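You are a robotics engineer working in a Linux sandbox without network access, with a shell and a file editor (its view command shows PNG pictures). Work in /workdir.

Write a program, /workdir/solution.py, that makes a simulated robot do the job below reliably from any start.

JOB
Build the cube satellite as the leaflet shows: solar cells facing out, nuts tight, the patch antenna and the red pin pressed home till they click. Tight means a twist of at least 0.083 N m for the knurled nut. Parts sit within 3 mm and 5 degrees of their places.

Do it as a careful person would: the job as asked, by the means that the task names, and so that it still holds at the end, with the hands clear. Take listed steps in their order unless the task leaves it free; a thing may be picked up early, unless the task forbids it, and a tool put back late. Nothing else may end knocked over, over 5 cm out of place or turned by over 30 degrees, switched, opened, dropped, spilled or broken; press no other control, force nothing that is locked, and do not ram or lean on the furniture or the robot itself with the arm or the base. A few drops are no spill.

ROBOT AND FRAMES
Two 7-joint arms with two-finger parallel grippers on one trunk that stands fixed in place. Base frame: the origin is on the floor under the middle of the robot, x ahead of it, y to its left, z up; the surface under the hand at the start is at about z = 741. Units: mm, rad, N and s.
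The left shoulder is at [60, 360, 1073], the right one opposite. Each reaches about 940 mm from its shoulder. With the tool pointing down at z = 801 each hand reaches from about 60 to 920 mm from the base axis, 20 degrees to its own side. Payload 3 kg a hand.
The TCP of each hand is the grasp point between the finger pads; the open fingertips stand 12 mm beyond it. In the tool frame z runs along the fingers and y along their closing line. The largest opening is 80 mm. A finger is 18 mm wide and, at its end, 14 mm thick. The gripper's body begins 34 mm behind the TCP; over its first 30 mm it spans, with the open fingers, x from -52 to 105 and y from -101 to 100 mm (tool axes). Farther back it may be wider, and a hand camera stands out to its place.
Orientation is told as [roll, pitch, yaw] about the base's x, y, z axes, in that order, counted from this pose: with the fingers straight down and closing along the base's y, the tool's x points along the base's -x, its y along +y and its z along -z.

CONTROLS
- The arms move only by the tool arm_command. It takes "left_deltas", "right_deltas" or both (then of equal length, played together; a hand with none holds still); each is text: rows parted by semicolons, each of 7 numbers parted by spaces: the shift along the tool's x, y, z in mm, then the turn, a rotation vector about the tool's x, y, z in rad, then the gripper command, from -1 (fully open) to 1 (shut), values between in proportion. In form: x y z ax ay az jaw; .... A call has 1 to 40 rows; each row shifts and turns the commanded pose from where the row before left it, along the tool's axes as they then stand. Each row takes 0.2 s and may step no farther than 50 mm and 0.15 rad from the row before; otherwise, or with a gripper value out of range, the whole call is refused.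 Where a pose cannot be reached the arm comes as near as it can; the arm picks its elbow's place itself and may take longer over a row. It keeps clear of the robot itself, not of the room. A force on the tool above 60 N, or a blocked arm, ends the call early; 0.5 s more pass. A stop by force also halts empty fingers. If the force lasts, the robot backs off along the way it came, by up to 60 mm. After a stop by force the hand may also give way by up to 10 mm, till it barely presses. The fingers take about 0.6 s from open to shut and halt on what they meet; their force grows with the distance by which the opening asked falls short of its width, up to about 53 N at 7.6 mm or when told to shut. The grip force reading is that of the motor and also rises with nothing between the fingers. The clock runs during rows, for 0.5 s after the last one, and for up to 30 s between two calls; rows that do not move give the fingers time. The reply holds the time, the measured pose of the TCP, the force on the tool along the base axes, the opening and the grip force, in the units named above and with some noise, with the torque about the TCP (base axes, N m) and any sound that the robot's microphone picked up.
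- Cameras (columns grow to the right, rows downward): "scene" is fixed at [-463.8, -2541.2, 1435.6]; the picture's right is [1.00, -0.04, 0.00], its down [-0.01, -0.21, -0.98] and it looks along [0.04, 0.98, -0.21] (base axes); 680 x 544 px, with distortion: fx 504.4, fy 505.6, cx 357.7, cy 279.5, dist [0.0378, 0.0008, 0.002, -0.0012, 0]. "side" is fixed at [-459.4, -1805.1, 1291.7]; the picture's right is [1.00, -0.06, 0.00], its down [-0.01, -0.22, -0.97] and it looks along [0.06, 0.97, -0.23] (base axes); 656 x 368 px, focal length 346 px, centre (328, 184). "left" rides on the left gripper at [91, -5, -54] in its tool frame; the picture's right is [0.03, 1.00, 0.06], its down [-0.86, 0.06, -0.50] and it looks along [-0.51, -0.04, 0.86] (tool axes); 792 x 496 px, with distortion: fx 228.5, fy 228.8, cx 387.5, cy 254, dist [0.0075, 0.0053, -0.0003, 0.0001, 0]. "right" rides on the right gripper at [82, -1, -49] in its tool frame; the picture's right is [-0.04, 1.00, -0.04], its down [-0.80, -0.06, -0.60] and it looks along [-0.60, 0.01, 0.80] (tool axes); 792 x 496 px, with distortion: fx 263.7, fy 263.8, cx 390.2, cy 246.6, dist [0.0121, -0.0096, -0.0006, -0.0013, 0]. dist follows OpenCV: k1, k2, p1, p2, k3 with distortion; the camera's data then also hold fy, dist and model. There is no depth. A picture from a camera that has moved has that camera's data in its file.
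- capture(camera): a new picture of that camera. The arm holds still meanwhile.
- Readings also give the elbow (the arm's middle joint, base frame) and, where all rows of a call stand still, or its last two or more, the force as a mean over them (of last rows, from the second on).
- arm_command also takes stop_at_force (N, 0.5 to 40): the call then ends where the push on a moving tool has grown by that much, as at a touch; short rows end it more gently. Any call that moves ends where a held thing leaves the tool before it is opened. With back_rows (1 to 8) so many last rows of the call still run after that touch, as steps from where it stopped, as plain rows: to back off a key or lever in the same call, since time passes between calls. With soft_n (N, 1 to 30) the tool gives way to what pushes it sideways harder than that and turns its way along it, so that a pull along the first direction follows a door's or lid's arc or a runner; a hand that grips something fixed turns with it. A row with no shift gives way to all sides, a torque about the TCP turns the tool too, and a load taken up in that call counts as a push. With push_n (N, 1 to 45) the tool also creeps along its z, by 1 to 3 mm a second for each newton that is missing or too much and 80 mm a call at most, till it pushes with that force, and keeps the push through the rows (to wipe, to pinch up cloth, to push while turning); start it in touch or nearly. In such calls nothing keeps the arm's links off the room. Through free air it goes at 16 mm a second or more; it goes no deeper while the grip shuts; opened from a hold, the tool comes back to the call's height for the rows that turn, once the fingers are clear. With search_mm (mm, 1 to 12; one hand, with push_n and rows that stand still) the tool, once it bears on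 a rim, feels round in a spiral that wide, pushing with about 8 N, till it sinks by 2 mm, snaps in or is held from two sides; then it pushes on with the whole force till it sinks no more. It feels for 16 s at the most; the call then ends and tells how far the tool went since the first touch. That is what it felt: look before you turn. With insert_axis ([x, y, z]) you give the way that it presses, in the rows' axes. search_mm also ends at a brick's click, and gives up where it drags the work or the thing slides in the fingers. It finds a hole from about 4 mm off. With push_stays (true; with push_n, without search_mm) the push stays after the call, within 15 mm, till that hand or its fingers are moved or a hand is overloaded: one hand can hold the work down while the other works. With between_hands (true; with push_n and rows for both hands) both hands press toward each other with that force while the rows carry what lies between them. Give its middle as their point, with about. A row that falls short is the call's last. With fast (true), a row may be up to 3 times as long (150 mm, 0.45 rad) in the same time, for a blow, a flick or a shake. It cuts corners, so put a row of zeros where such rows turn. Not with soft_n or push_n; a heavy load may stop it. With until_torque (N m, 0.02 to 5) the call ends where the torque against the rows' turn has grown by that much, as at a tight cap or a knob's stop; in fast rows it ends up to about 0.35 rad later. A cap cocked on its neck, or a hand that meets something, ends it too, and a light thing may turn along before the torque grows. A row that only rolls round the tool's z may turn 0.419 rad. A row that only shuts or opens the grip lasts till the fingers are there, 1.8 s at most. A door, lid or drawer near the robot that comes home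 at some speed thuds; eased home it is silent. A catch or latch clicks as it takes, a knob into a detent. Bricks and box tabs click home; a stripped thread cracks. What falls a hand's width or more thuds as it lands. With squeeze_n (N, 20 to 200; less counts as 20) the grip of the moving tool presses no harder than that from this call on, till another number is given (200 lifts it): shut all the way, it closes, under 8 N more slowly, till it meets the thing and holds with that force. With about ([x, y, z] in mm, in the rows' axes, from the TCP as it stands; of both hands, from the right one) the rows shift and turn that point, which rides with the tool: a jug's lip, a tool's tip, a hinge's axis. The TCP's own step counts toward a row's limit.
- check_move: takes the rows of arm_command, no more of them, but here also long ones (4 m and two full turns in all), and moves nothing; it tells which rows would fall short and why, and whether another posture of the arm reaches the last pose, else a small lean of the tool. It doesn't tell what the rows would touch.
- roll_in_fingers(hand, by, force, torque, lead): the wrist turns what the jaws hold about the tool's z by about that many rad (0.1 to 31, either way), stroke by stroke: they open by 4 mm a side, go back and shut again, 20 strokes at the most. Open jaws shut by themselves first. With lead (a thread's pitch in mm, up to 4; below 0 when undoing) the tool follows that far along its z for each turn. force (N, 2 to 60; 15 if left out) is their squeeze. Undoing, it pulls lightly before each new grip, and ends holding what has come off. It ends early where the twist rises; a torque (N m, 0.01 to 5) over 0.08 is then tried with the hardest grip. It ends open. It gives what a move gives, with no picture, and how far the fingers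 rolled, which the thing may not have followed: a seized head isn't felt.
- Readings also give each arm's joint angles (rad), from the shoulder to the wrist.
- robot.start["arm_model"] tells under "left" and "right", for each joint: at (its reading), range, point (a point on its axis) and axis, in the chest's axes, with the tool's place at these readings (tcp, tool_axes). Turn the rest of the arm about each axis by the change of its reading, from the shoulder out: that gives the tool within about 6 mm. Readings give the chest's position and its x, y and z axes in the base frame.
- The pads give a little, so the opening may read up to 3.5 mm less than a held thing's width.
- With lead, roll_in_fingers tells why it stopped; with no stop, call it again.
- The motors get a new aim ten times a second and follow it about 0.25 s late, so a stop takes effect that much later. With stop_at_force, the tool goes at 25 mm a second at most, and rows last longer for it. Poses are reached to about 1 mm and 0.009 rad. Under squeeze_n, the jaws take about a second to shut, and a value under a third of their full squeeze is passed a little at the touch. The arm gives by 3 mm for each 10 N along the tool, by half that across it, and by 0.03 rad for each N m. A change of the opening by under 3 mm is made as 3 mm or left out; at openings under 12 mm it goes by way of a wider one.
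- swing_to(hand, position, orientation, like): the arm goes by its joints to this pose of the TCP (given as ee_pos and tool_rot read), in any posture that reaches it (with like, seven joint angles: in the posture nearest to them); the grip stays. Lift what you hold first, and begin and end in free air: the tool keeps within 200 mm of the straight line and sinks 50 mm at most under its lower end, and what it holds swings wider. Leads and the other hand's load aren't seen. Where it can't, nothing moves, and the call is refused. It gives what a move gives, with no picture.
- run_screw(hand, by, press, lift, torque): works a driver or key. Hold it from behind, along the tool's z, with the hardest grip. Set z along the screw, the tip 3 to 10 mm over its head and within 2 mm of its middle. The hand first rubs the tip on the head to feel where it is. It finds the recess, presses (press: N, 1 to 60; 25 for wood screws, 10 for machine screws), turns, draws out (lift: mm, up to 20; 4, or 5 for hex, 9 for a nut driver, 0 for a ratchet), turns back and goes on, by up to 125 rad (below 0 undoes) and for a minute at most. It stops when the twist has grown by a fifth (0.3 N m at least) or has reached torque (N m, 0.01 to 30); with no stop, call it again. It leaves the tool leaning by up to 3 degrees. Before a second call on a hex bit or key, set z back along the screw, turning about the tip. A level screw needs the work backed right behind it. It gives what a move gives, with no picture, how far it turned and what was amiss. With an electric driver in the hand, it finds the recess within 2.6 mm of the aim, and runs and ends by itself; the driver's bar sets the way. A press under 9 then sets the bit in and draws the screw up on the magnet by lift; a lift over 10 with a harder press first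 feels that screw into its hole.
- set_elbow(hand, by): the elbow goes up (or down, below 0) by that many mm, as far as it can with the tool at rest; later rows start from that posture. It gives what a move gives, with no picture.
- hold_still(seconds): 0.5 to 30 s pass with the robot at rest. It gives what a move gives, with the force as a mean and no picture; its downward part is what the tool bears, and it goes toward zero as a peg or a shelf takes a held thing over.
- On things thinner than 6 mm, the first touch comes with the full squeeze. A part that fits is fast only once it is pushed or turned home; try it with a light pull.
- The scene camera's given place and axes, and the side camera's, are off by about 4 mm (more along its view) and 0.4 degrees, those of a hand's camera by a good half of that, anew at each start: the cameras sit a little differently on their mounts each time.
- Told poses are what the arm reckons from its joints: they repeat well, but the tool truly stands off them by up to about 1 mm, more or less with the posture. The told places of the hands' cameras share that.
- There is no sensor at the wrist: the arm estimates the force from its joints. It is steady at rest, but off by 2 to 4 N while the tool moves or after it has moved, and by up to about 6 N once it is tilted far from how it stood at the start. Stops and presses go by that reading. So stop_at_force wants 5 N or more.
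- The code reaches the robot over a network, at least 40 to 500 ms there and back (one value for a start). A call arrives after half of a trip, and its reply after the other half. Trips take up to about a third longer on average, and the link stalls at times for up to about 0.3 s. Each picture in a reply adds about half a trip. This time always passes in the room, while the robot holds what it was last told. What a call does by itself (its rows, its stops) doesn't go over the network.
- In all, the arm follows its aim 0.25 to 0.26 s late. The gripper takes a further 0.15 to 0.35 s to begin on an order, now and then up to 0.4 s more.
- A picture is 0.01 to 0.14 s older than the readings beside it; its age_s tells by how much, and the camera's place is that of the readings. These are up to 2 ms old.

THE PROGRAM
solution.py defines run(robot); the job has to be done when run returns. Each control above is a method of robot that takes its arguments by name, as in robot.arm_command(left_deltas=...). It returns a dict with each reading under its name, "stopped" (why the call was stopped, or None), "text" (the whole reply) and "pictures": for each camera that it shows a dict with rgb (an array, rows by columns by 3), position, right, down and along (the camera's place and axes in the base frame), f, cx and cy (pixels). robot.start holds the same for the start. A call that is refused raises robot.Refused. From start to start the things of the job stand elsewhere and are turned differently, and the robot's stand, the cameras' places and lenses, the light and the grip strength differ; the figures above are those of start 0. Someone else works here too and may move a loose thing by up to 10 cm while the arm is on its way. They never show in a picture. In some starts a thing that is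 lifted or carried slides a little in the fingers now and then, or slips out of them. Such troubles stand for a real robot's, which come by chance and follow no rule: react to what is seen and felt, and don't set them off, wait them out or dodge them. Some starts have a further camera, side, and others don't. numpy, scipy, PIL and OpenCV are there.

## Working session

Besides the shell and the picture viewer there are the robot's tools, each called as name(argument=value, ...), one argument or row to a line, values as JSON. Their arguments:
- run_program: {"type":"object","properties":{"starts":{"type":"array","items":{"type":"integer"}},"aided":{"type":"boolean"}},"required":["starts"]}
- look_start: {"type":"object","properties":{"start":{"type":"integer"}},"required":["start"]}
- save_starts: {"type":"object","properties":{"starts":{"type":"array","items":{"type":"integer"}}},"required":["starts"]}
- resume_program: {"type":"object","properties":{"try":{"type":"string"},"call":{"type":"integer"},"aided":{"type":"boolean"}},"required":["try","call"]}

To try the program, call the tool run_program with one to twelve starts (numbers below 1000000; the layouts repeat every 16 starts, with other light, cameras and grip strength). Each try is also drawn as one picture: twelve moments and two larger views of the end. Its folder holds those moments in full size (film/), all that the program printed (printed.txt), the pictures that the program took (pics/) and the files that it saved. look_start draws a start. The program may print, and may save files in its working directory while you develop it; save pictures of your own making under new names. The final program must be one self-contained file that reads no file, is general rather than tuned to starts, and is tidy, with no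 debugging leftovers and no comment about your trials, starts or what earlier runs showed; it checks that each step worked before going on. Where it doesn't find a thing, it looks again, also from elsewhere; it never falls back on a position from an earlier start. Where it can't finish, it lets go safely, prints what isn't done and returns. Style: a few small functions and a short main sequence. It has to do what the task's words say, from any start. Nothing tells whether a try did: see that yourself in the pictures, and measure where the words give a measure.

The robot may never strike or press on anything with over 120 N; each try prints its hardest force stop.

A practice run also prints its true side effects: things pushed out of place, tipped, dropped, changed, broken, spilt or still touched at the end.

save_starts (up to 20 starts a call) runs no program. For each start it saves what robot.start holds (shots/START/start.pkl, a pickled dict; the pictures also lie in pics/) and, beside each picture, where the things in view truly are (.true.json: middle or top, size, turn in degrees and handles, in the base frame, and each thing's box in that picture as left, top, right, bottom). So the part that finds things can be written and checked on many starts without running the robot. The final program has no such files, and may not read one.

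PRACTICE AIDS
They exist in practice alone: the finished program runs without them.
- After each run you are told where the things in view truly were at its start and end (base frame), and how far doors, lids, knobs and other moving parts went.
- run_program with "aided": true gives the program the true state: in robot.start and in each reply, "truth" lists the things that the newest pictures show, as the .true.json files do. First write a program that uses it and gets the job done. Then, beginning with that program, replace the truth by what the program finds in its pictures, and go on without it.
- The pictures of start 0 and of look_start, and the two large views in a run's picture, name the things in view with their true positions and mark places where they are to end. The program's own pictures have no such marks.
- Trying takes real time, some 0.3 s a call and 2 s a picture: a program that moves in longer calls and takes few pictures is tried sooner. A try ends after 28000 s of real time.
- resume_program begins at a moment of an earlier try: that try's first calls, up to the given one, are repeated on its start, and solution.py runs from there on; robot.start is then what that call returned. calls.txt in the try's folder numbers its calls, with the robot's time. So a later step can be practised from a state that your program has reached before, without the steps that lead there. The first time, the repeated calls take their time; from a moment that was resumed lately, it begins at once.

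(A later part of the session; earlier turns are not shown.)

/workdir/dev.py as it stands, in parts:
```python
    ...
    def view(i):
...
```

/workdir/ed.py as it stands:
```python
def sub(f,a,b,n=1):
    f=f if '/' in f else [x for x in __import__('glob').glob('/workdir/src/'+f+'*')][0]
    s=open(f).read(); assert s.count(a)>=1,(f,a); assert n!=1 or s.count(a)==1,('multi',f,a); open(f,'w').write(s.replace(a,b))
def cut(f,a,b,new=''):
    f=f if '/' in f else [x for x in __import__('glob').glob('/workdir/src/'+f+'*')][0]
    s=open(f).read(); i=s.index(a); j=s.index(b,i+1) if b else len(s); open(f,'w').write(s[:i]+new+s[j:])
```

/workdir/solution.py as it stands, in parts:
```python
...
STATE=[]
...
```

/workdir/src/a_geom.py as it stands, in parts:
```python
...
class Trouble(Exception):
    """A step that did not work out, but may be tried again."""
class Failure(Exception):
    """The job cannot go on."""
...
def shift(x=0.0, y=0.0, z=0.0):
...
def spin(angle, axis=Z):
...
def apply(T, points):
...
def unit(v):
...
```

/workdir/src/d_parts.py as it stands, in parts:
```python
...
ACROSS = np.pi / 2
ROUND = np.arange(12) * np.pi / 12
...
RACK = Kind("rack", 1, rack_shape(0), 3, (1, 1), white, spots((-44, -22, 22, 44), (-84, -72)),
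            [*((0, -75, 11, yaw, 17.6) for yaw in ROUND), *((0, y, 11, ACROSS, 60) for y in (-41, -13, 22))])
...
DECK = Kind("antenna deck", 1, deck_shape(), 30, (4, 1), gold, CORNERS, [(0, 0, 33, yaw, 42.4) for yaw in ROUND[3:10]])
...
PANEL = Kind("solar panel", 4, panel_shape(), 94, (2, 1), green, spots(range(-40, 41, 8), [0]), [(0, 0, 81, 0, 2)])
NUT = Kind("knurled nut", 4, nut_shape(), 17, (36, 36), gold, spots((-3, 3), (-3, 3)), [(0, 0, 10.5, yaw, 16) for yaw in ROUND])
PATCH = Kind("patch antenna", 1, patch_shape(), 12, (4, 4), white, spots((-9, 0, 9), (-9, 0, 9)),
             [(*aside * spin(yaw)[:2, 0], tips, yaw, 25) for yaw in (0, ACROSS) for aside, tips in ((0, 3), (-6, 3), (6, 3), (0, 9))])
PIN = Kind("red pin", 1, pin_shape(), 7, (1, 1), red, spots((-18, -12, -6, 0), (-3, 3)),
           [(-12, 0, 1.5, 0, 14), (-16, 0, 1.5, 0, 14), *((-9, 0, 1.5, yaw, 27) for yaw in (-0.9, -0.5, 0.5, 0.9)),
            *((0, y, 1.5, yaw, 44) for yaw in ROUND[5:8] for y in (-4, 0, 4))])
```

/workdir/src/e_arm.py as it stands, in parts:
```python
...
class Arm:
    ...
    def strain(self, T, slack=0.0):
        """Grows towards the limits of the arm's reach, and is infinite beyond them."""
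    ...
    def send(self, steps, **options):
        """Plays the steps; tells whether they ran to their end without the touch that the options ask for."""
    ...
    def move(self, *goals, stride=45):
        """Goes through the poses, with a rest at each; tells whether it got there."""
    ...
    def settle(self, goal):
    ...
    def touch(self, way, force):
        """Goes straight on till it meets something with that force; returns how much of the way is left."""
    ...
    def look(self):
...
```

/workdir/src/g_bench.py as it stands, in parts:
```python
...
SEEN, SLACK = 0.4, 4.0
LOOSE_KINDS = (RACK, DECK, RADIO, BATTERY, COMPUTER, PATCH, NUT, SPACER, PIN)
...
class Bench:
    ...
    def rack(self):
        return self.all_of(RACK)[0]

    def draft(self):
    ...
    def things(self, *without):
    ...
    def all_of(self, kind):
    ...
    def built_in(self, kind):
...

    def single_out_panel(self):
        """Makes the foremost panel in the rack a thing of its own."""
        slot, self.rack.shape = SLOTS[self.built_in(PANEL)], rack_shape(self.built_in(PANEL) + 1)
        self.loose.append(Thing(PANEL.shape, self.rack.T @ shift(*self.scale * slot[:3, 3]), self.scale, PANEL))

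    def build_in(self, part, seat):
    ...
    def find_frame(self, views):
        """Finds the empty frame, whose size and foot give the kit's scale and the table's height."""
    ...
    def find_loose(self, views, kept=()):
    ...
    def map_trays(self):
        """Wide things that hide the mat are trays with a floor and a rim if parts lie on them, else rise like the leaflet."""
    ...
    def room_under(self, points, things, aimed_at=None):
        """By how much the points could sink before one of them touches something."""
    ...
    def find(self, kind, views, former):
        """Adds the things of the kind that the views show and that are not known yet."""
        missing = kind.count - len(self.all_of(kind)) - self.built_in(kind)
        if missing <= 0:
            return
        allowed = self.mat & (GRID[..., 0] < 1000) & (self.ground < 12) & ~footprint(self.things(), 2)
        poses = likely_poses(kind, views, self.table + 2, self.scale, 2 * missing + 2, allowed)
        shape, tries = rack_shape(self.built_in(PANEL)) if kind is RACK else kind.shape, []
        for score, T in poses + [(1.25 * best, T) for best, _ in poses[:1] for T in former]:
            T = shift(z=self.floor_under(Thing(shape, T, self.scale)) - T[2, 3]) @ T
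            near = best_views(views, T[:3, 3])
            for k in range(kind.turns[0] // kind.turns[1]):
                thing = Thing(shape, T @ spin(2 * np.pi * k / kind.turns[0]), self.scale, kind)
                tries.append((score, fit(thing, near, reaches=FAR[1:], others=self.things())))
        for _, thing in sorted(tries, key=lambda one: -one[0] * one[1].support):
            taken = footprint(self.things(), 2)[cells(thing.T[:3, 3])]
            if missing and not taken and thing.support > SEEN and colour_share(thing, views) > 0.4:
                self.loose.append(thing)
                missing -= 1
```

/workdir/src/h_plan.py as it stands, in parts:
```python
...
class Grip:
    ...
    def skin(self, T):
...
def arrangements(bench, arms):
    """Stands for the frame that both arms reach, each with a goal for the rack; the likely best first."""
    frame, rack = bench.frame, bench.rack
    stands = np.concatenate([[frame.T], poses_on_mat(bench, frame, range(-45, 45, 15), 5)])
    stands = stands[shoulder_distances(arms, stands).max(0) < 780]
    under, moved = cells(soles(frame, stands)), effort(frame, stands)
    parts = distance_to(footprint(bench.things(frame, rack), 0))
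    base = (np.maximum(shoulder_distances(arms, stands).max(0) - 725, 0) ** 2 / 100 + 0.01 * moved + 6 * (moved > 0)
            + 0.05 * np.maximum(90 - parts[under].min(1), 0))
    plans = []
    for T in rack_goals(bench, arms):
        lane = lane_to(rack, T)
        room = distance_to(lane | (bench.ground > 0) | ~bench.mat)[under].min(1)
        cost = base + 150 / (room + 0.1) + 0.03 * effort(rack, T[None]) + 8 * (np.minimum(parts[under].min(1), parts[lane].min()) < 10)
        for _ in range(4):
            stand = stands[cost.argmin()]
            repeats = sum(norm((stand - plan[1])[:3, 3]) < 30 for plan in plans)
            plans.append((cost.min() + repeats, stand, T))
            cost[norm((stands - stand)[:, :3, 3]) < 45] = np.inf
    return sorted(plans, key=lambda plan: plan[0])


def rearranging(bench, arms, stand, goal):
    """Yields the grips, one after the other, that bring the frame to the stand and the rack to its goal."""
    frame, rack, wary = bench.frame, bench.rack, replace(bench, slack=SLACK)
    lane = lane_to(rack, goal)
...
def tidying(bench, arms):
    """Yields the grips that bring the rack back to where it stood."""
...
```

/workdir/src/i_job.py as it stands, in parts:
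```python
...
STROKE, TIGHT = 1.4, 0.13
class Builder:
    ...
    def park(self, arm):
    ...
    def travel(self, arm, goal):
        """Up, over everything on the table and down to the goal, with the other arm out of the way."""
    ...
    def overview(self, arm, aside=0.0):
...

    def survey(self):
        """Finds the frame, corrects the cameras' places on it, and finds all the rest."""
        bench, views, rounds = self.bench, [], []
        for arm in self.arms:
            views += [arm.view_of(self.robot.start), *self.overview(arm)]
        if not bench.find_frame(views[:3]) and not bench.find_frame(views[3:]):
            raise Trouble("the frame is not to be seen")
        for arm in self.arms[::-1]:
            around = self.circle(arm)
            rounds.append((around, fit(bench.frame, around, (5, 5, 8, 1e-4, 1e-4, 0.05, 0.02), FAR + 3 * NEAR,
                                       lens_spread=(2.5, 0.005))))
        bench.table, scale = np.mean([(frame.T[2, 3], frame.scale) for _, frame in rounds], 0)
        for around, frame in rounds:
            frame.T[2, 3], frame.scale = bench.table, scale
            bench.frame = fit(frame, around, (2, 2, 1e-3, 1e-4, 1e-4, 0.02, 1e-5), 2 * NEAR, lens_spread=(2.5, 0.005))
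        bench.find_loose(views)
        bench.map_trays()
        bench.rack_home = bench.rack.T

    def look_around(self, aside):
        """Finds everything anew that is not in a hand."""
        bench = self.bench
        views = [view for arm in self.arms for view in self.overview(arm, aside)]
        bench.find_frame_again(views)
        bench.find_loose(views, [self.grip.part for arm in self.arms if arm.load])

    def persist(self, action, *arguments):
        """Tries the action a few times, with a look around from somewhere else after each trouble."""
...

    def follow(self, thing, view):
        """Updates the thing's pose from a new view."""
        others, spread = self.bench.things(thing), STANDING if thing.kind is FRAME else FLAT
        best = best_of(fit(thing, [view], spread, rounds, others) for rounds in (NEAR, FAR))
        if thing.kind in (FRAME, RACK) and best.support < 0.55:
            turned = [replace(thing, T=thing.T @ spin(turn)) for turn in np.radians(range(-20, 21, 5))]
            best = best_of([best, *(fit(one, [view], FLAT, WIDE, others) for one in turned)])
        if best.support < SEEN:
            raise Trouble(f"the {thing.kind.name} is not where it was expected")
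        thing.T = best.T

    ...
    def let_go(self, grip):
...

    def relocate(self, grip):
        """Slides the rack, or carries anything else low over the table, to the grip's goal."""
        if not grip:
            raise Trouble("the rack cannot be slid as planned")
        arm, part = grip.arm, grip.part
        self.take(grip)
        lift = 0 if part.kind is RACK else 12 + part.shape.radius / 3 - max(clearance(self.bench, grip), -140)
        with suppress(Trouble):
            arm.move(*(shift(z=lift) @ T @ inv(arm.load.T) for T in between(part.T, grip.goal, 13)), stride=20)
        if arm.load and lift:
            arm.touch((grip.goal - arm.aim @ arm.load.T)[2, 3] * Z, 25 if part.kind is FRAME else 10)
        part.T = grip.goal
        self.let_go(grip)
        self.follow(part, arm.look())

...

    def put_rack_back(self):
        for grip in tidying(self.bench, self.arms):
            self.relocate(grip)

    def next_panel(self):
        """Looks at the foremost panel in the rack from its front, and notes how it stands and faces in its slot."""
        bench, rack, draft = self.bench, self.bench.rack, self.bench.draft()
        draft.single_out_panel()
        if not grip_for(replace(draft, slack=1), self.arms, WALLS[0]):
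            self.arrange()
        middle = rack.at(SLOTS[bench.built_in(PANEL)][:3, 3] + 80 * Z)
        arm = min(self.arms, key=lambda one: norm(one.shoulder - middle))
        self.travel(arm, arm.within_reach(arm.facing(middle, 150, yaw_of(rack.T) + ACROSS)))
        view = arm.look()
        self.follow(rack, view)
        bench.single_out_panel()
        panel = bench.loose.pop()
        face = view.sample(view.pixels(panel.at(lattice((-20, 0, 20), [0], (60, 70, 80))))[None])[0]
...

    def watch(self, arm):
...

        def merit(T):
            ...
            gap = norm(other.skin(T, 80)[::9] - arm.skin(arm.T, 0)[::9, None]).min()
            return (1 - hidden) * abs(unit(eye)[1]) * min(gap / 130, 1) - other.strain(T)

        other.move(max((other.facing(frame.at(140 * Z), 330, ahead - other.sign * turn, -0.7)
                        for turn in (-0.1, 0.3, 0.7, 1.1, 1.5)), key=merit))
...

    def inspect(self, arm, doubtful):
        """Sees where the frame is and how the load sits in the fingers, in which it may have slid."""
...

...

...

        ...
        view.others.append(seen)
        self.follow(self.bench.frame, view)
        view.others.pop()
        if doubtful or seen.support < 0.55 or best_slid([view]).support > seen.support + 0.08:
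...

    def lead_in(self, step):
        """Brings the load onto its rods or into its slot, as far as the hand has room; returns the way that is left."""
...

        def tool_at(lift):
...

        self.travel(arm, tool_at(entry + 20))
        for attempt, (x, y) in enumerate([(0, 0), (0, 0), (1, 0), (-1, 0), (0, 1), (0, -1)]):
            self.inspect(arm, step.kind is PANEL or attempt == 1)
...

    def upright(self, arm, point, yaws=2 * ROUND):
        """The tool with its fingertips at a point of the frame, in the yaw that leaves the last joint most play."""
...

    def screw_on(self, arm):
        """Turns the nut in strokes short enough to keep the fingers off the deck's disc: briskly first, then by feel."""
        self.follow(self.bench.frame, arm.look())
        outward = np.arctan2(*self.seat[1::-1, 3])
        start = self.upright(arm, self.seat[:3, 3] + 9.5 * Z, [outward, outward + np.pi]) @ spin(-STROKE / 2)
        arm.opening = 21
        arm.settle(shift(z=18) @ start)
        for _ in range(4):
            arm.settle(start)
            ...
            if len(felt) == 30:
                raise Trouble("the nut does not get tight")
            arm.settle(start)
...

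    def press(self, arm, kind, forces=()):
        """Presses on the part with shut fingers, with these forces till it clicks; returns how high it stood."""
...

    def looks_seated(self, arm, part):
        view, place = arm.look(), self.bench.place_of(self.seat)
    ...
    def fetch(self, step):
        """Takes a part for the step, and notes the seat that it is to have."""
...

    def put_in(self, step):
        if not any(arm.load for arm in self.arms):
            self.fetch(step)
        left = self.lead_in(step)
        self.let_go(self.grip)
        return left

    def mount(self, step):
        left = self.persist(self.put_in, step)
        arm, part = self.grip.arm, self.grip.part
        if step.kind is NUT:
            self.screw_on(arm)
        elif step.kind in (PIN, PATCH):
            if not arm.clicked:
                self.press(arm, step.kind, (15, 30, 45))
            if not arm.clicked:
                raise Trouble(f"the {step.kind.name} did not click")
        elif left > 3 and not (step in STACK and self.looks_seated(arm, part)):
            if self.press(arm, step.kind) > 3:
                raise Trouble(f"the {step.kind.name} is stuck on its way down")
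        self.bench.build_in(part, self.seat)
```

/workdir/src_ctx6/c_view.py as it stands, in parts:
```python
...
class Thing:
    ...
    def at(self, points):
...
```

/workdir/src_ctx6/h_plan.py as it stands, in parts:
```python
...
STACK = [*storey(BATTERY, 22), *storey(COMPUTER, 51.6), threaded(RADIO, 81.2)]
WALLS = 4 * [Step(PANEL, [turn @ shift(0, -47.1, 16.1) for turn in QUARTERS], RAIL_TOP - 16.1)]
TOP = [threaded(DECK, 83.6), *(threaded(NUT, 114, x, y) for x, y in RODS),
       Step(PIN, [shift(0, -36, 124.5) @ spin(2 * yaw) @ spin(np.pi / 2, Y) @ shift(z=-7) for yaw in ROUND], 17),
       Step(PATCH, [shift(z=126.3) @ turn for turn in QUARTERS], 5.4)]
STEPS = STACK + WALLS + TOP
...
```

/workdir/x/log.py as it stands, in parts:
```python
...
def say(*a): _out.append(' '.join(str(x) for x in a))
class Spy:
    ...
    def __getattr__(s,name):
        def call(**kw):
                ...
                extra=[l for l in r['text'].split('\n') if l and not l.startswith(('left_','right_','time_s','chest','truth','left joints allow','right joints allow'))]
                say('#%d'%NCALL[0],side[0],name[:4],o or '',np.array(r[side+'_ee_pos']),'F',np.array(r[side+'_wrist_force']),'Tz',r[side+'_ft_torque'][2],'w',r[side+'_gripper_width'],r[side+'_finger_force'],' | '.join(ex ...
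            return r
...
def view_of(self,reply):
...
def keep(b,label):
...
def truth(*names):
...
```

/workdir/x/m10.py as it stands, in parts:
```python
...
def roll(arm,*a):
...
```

```bash
cd /workdir && export OMP_NUM_THREADS=1 && python3 - <<'E'
from ed import *
sub('i_','return (1 - hidden) * abs(unit(eye)[1]) * min(gap / 130, 1) - other.strain(T)','return (1.2 - hidden) * abs(unit(eye)[1]) * min(gap / 60 - 0.7, 1) - other.strain(T)')
sub('i_','frame.at(140 * Z), 330,','frame.at(140 * Z), 345,')
sub('i_','''    def follow(self, thing, view):''','''    def follow(self, thing, view, least=SEEN):''')
sub('i_','''        if best.support < SEEN:
            raise Trouble(f"the {thing.kind.name} is not where''','''        if best.support < least:
            raise Trouble(f"the {thing.kind.name} is not where''')
sub('i_','''        self.follow(self.bench.frame, view)
        view.others.pop()''','''        self.follow(self.bench.frame, view, 0.3)
        view.others.pop()''')
sub('g_','''        return self.all_of(RACK)[0]
''','''        if not self.all_of(RACK):
            raise Trouble("the rack is not to be seen")
        return self.all_of(RACK)[0]
''')
sub('g_','''    def single_out_panel(self):''','''    def missing(self, kind):
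        return kind.count - len(self.all_of(kind)) - self.built_in(kind)

    def single_out_panel(self):''')
sub('g_','missing = kind.count - len(self.all_of(kind)) - self.built_in(kind)\n        if','missing = self.missing(kind)\n        if')
cut('i_','    def survey(self):','        for arm in self.arms[::-1]:','''    def find_frame(self):
        """Looks over the table till the frame is found; returns the views."""
        views = [[arm.view_of(self.robot.start)] for arm in self.arms]
        for aside in 0, 70, -70:
            for arm, own in zip(self.arms, views):
                own += self.overview(arm, aside)
            if any(self.bench.find_frame(own) for own in views):
                return sum(views, [])
        raise Failure("the frame is not to be seen")

    def calibrate(self):
        """Corrects the cameras' places, the table's height and the kit's scale on views of the frame."""
        bench, rounds = self.bench, []
''')
cut('i_','        bench.find_loose(views)\n','    def look_around','''
    def check_kit(self):
        for kind in LOOSE_KINDS:
            if self.bench.missing(kind):
                raise Trouble(f"a {kind.name} is not to be seen")

    def survey(self):
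        views = self.find_frame()
        self.calibrate()
        self.bench.find_loose(views)
        with suppress(Failure):
            self.persist(self.check_kit)
        self.bench.map_trays()
        self.bench.rack_home = self.bench.rack.T

''')
sub('i_','''    def relocate(self, grip):''','''    def put_back(self):
        """Lays the load down where it was taken."""
        grip = self.grip
        self.travel(grip.arm, shift(z=30) @ grip.part.T @ grip.tool)
        grip.arm.touch(-30 * Z, 10)
        self.let_go(grip)

    def relocate(self, grip):''')
cut('i_','        for attempt, (x, y) in enumerate','    def upright','''        across = unit(arm.T[:3, 1] * [1, 1, 0])
        along = 1.4 * np.cross(across, Z)
        for attempt, aside in enumerate([0 * Z, 0 * Z, along, -along, across, -across]):
            self.inspect(arm, attempt == 1 or (attempt == 0 and step.kind is PANEL))
            arm.settle(shift(*aside) @ tool_at(entry + 8))
            lowest = max(3 - bench.room_under(arm.skin(tool_at(0), grip.opening), bench.things(grip.part)), -1)
            left = lowest + arm.touch((lowest - entry - 8) * Z, 12)
            if left < entry - step.bite or arm.clicked:
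                return left
            arm.move(tool_at(entry + 20))
        if step.kind is not PANEL:
            self.put_back()
        raise Trouble(f"the {step.kind.name} does not go in")

''')
sub('i_','def upright(self, arm, point, yaws=2 * ROUND):','def upright(self, arm, point, yaws):')
sub('i_','''                raise Trouble("the nut does not get tight")''','''                raise Failure("the nut does not get tight")''')
cut('i_','    def press(','    def looks_seated','''    def press(self, arm, part, forces=()):
        """Presses on the part with shut fingers, with these forces till it clicks; returns how high it stood.

        The arm gives way outwards under a push, so the push is aimed a little inwards.
        """
        corners = apply(self.seat, part.shape.corners)
        T = self.upright(arm, [*corners.mean(0)[:2], corners[:, 2].max()], ACROSS * np.arange(0.5, 4))
        T = shift(z=max(6 - self.bench.room_under(arm.skin(T, 0), [self.bench.frame]), 0)) @ T
        arm.opening = 0
        self.travel(arm, shift(z=60) @ T)
        arm.settle(shift(z=60) @ T)
        left = arm.touch(-65 * Z, 8) - 5
        for force in forces:
            if not arm.clicked:
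                arm.touch(30 * (0.16 * unit(arm.shoulder - T[:3, 3]) - Z), force)
                arm.settle(shift(z=arm.T[2, 3] - T[2, 3] + 3) @ T)
        arm.move(shift(z=60) @ T)
        arm.grip(80)
        return left

''')
cut('i_','    def put_in(',None,'''    def put_in(self, step):
        if not any(arm.load for arm in self.arms):
            self.fetch(step)
        left = self.lead_in(step)
        self.let_go(self.grip)
        return left

    def mount(self, step):
        left = self.persist(self.put_in, step)
        arm, part = self.grip.arm, self.grip.part
        if step.kind is NUT:
            self.persist(self.screw_on, arm)
        elif step.kind in (PIN, PATCH):
            if not arm.clicked:
                self.press(arm, part, (15, 28, 40, 40))
            if not arm.clicked:
                raise Failure(f"the {step.kind.name} does not click")
        elif left > 3 and not (step in STACK and self.looks_seated(arm, part)):
            if self.press(arm, part) > 3:
                raise Failure(f"the {step.kind.name} is stuck on its way down")
        self.bench.build_in(part, self.seat)

    def finish(self):
        """Lays down what is still held, takes the hands clear and tells what is not done."""
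        for arm in sorted(self.arms, key=lambda one: not one.load):
            with suppress(Trouble, self.robot.Refused):
                if arm.load:
                    self.put_back()
            with suppress(Trouble, self.robot.Refused):
                self.park(arm)
        for step in STEPS[len(self.bench.used):]:
            print("Not done:", step.kind.name)


def run(robot):
    builder = Builder(robot)
    try:
        builder.survey()
        builder.persist(builder.arrange)
        for step in STACK + WALLS:
            builder.mount(step)
        builder.put_rack_back()
        for step in TOP:
            builder.mount(step)
    except (Trouble, Failure, robot.Refused) as reason:
        print("Stopped:", reason)
    builder.finish()
''')
cut('i_','    def put_rack_back','    def next_panel','''    def put_rack_back(self):
        try:
            self.persist(lambda: [self.relocate(grip) for grip in tidying(self.bench, self.arms)])
        except Failure:
            print("Not done: putting the rack back")

''')
sub('i_','''        self.follow(self.bench.frame, arm.look())
        outward = np.arctan2(*self.seat[1::-1, 3])
        start = self.upright(arm, self.seat[:3, 3] + 9.5 * Z, [outward, outward + np.pi]) @ spin(-STROKE / 2)
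        arm.opening = 21
        arm.settle(shift(z=18) @ start)
''','''        rod = step.seats[0][:3, 3]
        yaws = np.arctan2(rod[1], rod[0]) + np.array([0, np.pi])
        self.travel(arm, self.upright(arm, rod + 60 * Z, yaws))
        self.follow(self.bench.frame, arm.look())
        start = self.upright(arm, rod + 9.5 * Z, yaws) @ spin(-STROKE / 2)
        arm.opening = 21
        arm.settle(shift(z=18) @ start)
        if arm.touch(-18 * Z, 10) > 1.5 or arm.grip(0, squeeze_n=20) < 10:
            arm.grip(21)
            raise Failure("the nut is not on its rod")
''')
sub('i_','''        for _ in range(4):
            arm.settle(start)
            arm.send(4 * [0, *4 * [spin(STROKE / 4)], 21, *4 * [spin(-STROKE / 4)]], squeeze_n=20)
        felt = []
        while felt[-2:] != [True, True]:
            if len(felt) == 30:
                raise Failure("the nut does not get tight")
            arm.settle(start)
            felt.append(arm.roll(1.15, TIGHT))
        arm.settle(start)
''','''        for _ in range(4):
            arm.send(4 * [0, *4 * [spin(STROKE / 4)], 21, *4 * [spin(-STROKE / 4)]], squeeze_n=20)
            arm.settle(start)
        felt = []
        while felt[-2:] != [True, True]:
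            if len(felt) == 30:
                raise Failure("the nut does not get tight")
            felt.append(arm.roll(1.15, TIGHT))
            arm.settle(start)
''')
sub('i_','def screw_on(self, arm):','def screw_on(self, arm, step):')
sub('i_','self.persist(self.screw_on, arm)','self.persist(self.screw_on, arm, step)')
sub('./x/log.py',"r[side+'_finger_force'],' | '","r[side+'_finger_force'],'q%.1f,%.1f'%tuple(r[side+'_joint angles'][1:3]),' | '")
E
cat > x/m9.py <<'E'
FAST=False
if FAST: Builder.screw_on=lambda b,arm,step: None
_print=print
def print(*a): say('PRINT',*a)
def main(b):
    B=b.bench
    try:
        if not STATE:
            b.survey(); say('table',B.table,'size',B.scale*130,[a.lens[:3,3] for a in b.arms],[(t.kind.name[:4],int(100*t.support)) for t in B.loose]); keep(b,'survey')
        if not B.used: b.persist(b.arrange); keep(b,'arranged')
        for i,step in list(enumerate(STEPS))[len(B.used):]:
            if step.kind is DECK: b.put_rack_back(); keep(b,'rack')
            b.mount(step); truth(step.kind.name[-3:],'frame'); keep(b,'step%d'%i)
        print('done'); _print('done')
    except (Trouble,Failure) as e: print('STOPPED',e); _print('STOPPED',e)
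    b.finish()
E
grep -h "roll" runs/028*/log.txt | cut -c1-420 | tail -5; grep -i "nut\|spacer\|patch" truth_all.txt | head -9 | cut -c1-200; cat x/m10.py | head -30
```

```text
#391 l roll {'by': 1.4, 'force': 20, 'torque': 0.13, 'lead': 0.75} [681.9  60.3 878.3] F [ 2.8 -0.5  1.6] Tz 0.19 w 24.3 0.0 fingers rolled: 1.396 | strokes: 2
#396 l roll {'by': 1.4, 'force': 20, 'torque': 0.13, 'lead': 0.75} [682.   60.2 877.2] F [-0.4  0.7  0.4] Tz 0.08 w 24.6 0.0 fingers rolled: 1.396 | strokes: 2
#399 l roll {'by': 1.4, 'force': 20, 'torque': 0.13, 'lead': 0.75} [682.1  60.9 878.2] F [ 0.9 -0.2  1.9] Tz 0.07 w 24.6 0.1 fingers rolled: 1.396 | strokes: 2
#402 l roll {'by': 1.4, 'force': 20, 'torque': 0.13, 'lead': 0.75} [681.9  60.6 877.5] F [0.6 1.1 0.4] Tz 0.13 w 24.6 0.1 fingers rolled: 1.396 | strokes: 2
#405 l roll {'by': 1.4, 'force': 20, 'torque': 0.13, 'lead': 0.75} [681.6  59.8 878. ] F [1.2 0.  1.2] Tz 0.08 w 23.7 0.0 fingers rolled: 0.035 | strokes: 2 | stopped: the twist at the wrist rose to the torque asked for
   knurled nut [642.0, -310.0, 754.0] [16.0, 16.0, 17.0] 131.0 0 [745.0, 762.0] 
   knurled nut [654.0, -253.0, 754.0] [16.0, 16.0, 17.0] -36.0 0 [745.0, 762.0] 
   knurled nut [663.0, -342.0, 754.0] [16.0, 16.0, 17.0] -165.0 0 [745.0, 762.0] 
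   spacer bar [702.0, -382.0, 759.0] [10.0, 68.0, 27.0] 117.0 0 [745.0, 773.0] 
   spacer bar [718.0, -256.0, 759.0] [10.0, 68.0, 27.0] -68.0 0 [745.0, 773.0] 
   spacer bar [726.0, -283.0, 759.0] [10.0, 68.0, 27.0] -68.0 0 [745.0, 773.0] 
   spacer bar [731.0, -333.0, 759.0] [10.0, 68.0, 27.0] 94.0 0 [745.0, 773.0] 
   knurled nut [670.0, -204.0, 761.0] [16.0, 16.0, 17.0] -104.0 0 [753.0, 770.0] 
   knurled nut [680.0, -147.0, 761.0] [16.0, 16.0, 17.0] -99.0 0 [753.0, 770.0] 

def nuts(arm,*a):
    t=[t for t in TRUTH[0] if 'nut' in t['name'] and norm(t['centre']-arm.T[:3,3])<25]; f=[t for t in TRUTH[0] if 'frame' in t['name']]
    say('   nut',*a,[((x['yaw']-f[0]['yaw'])%360,x['foot_top_z']) for x in t if f],'frame',[(x['centre'],x['yaw']) for x in f],'q7',arm.reply[arm.side+'_joint angles'][6],'t',arm.reply['time_s'],'real %.0f'%(_time.time()-_T0))
_roll=Arm.roll
def roll(arm,*a):
    nuts(arm,'pre'); r=_roll(arm,*a); arm.look(); nuts(arm,'post',r)
    if r:
        arm.send([spin(-0.3),REST]); free=[arm.twist for _ in range(8) if arm.send([spin(0.012)])]
        arm.send([0, shift(z=6), REST], squeeze_n=200)
        tw=[arm.twist for _ in range(16) if arm.send([spin(0.02)])]
        arm.send([shift(z=-6), REST, 21]); arm.aim=arm.T; arm.look(); nuts(arm,'probe',free,tw)
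    return r
Arm.roll=roll
_print=print
def print(*a): say('PRINT',*a)
def main(b):
    B=b.bench
    for step in STEPS[len(B.used):][:2]: b.mount(step)
    for step in STEPS[-2:]: b.mount(step); truth('pin','patch','frame')
```

```bash
cd /workdir && ls && wc -l src/*.py && cat mk.py && cat x/m9.py
```

```text
benches.pkl
big.py
bundle.py
cal0.pkl
cal0b.pkl
cal0l.pkl
cals.pkl
cals2.pkl
cs.sh
d1.py
dev.py
e1.py
ed.py
lg.sh
lib0.py
mk.py
o1.txt
o2.txt
ov.py
pics
runs
sec.sh
shots
sm.sh
solution.py
src
src_ctx3
src_ctx4
src_ctx5
src_ctx6
start0
t1.py
t10.py
t11.py
t2.py
t3.py
t4.py
t5.py
t6.py
t7.py
t8.py
t9.py
tr.sh
truth_all.txt
u1.py
u2.py
u3.py
u4.py
u5.py
u6.py
v
vis0.py
w1.py
w10.py
w11.py
w2.py
w3.py
w4.py
w5.py
w6.py
w7.py
w8.py
w9.py
x
   74 src/a_geom.py
  100 src/b_shape.py
  168 src/c_view.py
  172 src/d_parts.py
  158 src/e_arm.py
  103 src/f_find.py
  137 src/g_bench.py
  285 src/h_plan.py
  376 src/i_job.py
 1573 total
import glob,sys,pickle,base64,zlib
# usage: mk.py [x/main.py [rundir label]...]   (no args: clean final program)
s=''.join(open(f).read() for f in sorted(glob.glob('/workdir/src/*.py')))
if len(sys.argv)>1:
    st=[]
    for run,label in zip(sys.argv[2::2],sys.argv[3::2]):
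        for call,z in pickle.load(open(glob.glob(f'/workdir/runs/{run}*/states.pkl')[0],'rb')).items():
            if pickle.loads(zlib.decompress(z))['label']==label: st.append((call,base64.b64encode(z).decode())); print(run,label,'call',call)
    s+='\n\nSTATE=%r\n'%(st,)+open('/workdir/x/log.py').read()+open(sys.argv[1]).read()
open('/workdir/solution.py','w').write(s)
FAST=False
if FAST: Builder.screw_on=lambda b,arm,step: None
_print=print
def print(*a): say('PRINT',*a)
def main(b):
    B=b.bench
    try:
        if not STATE:
            b.survey(); say('table',B.table,'size',B.scale*130,[a.lens[:3,3] for a in b.arms],[(t.kind.name[:4],int(100*t.support)) for t in B.loose]); keep(b,'survey')
        if not B.used: b.persist(b.arrange); keep(b,'arranged')
        for i,step in list(enumerate(STEPS))[len(B.used):]:
            if step.kind is DECK: b.put_rack_back(); keep(b,'rack')
            b.mount(step); truth(step.kind.name[-3:],'frame'); keep(b,'step%d'%i)
        print('done'); _print('done')
    except (Trouble,Failure) as e: print('STOPPED',e); _print('STOPPED',e)
    b.finish()
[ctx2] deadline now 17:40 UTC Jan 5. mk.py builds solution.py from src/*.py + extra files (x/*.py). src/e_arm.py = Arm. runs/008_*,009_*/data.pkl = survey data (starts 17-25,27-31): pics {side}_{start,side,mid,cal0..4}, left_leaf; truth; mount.
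run_program output costs ~1.2k tokens per start. ~48 s per start for 15 pictures.
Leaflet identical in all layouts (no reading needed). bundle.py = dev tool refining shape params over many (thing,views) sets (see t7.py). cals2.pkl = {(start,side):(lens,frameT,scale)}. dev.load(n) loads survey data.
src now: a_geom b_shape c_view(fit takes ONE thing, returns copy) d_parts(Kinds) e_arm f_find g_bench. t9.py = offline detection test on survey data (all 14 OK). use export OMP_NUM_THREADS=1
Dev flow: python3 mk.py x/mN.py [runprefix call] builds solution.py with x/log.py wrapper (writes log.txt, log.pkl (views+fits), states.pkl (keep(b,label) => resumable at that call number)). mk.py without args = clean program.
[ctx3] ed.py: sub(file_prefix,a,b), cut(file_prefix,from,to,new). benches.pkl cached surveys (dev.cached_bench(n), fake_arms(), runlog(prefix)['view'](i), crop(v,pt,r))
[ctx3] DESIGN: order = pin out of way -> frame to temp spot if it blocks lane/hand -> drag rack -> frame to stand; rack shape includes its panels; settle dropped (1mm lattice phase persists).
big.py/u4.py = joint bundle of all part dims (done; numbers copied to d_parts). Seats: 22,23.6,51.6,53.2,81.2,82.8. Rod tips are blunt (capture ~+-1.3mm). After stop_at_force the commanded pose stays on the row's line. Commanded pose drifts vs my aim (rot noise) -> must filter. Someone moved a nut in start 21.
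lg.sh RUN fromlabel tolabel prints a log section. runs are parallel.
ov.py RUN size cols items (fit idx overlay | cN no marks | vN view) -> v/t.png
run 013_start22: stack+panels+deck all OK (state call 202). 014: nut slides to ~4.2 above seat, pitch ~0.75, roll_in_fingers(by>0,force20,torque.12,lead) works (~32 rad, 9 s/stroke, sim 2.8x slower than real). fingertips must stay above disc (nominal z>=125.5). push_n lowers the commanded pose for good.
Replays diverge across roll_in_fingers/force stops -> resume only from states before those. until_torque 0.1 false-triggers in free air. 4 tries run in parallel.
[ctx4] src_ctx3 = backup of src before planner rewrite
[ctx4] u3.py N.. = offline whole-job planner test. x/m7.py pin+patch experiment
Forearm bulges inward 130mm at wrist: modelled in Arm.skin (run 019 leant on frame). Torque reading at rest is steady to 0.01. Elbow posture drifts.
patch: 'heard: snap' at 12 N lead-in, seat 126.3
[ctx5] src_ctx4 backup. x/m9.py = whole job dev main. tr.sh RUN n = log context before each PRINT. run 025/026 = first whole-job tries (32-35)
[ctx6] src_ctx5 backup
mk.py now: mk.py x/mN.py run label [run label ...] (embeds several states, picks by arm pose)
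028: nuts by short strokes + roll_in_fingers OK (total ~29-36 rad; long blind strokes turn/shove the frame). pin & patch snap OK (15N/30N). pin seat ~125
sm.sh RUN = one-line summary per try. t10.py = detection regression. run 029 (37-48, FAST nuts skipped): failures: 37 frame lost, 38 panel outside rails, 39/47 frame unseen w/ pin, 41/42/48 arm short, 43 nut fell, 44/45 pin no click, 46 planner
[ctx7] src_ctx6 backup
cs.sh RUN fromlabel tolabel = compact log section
```

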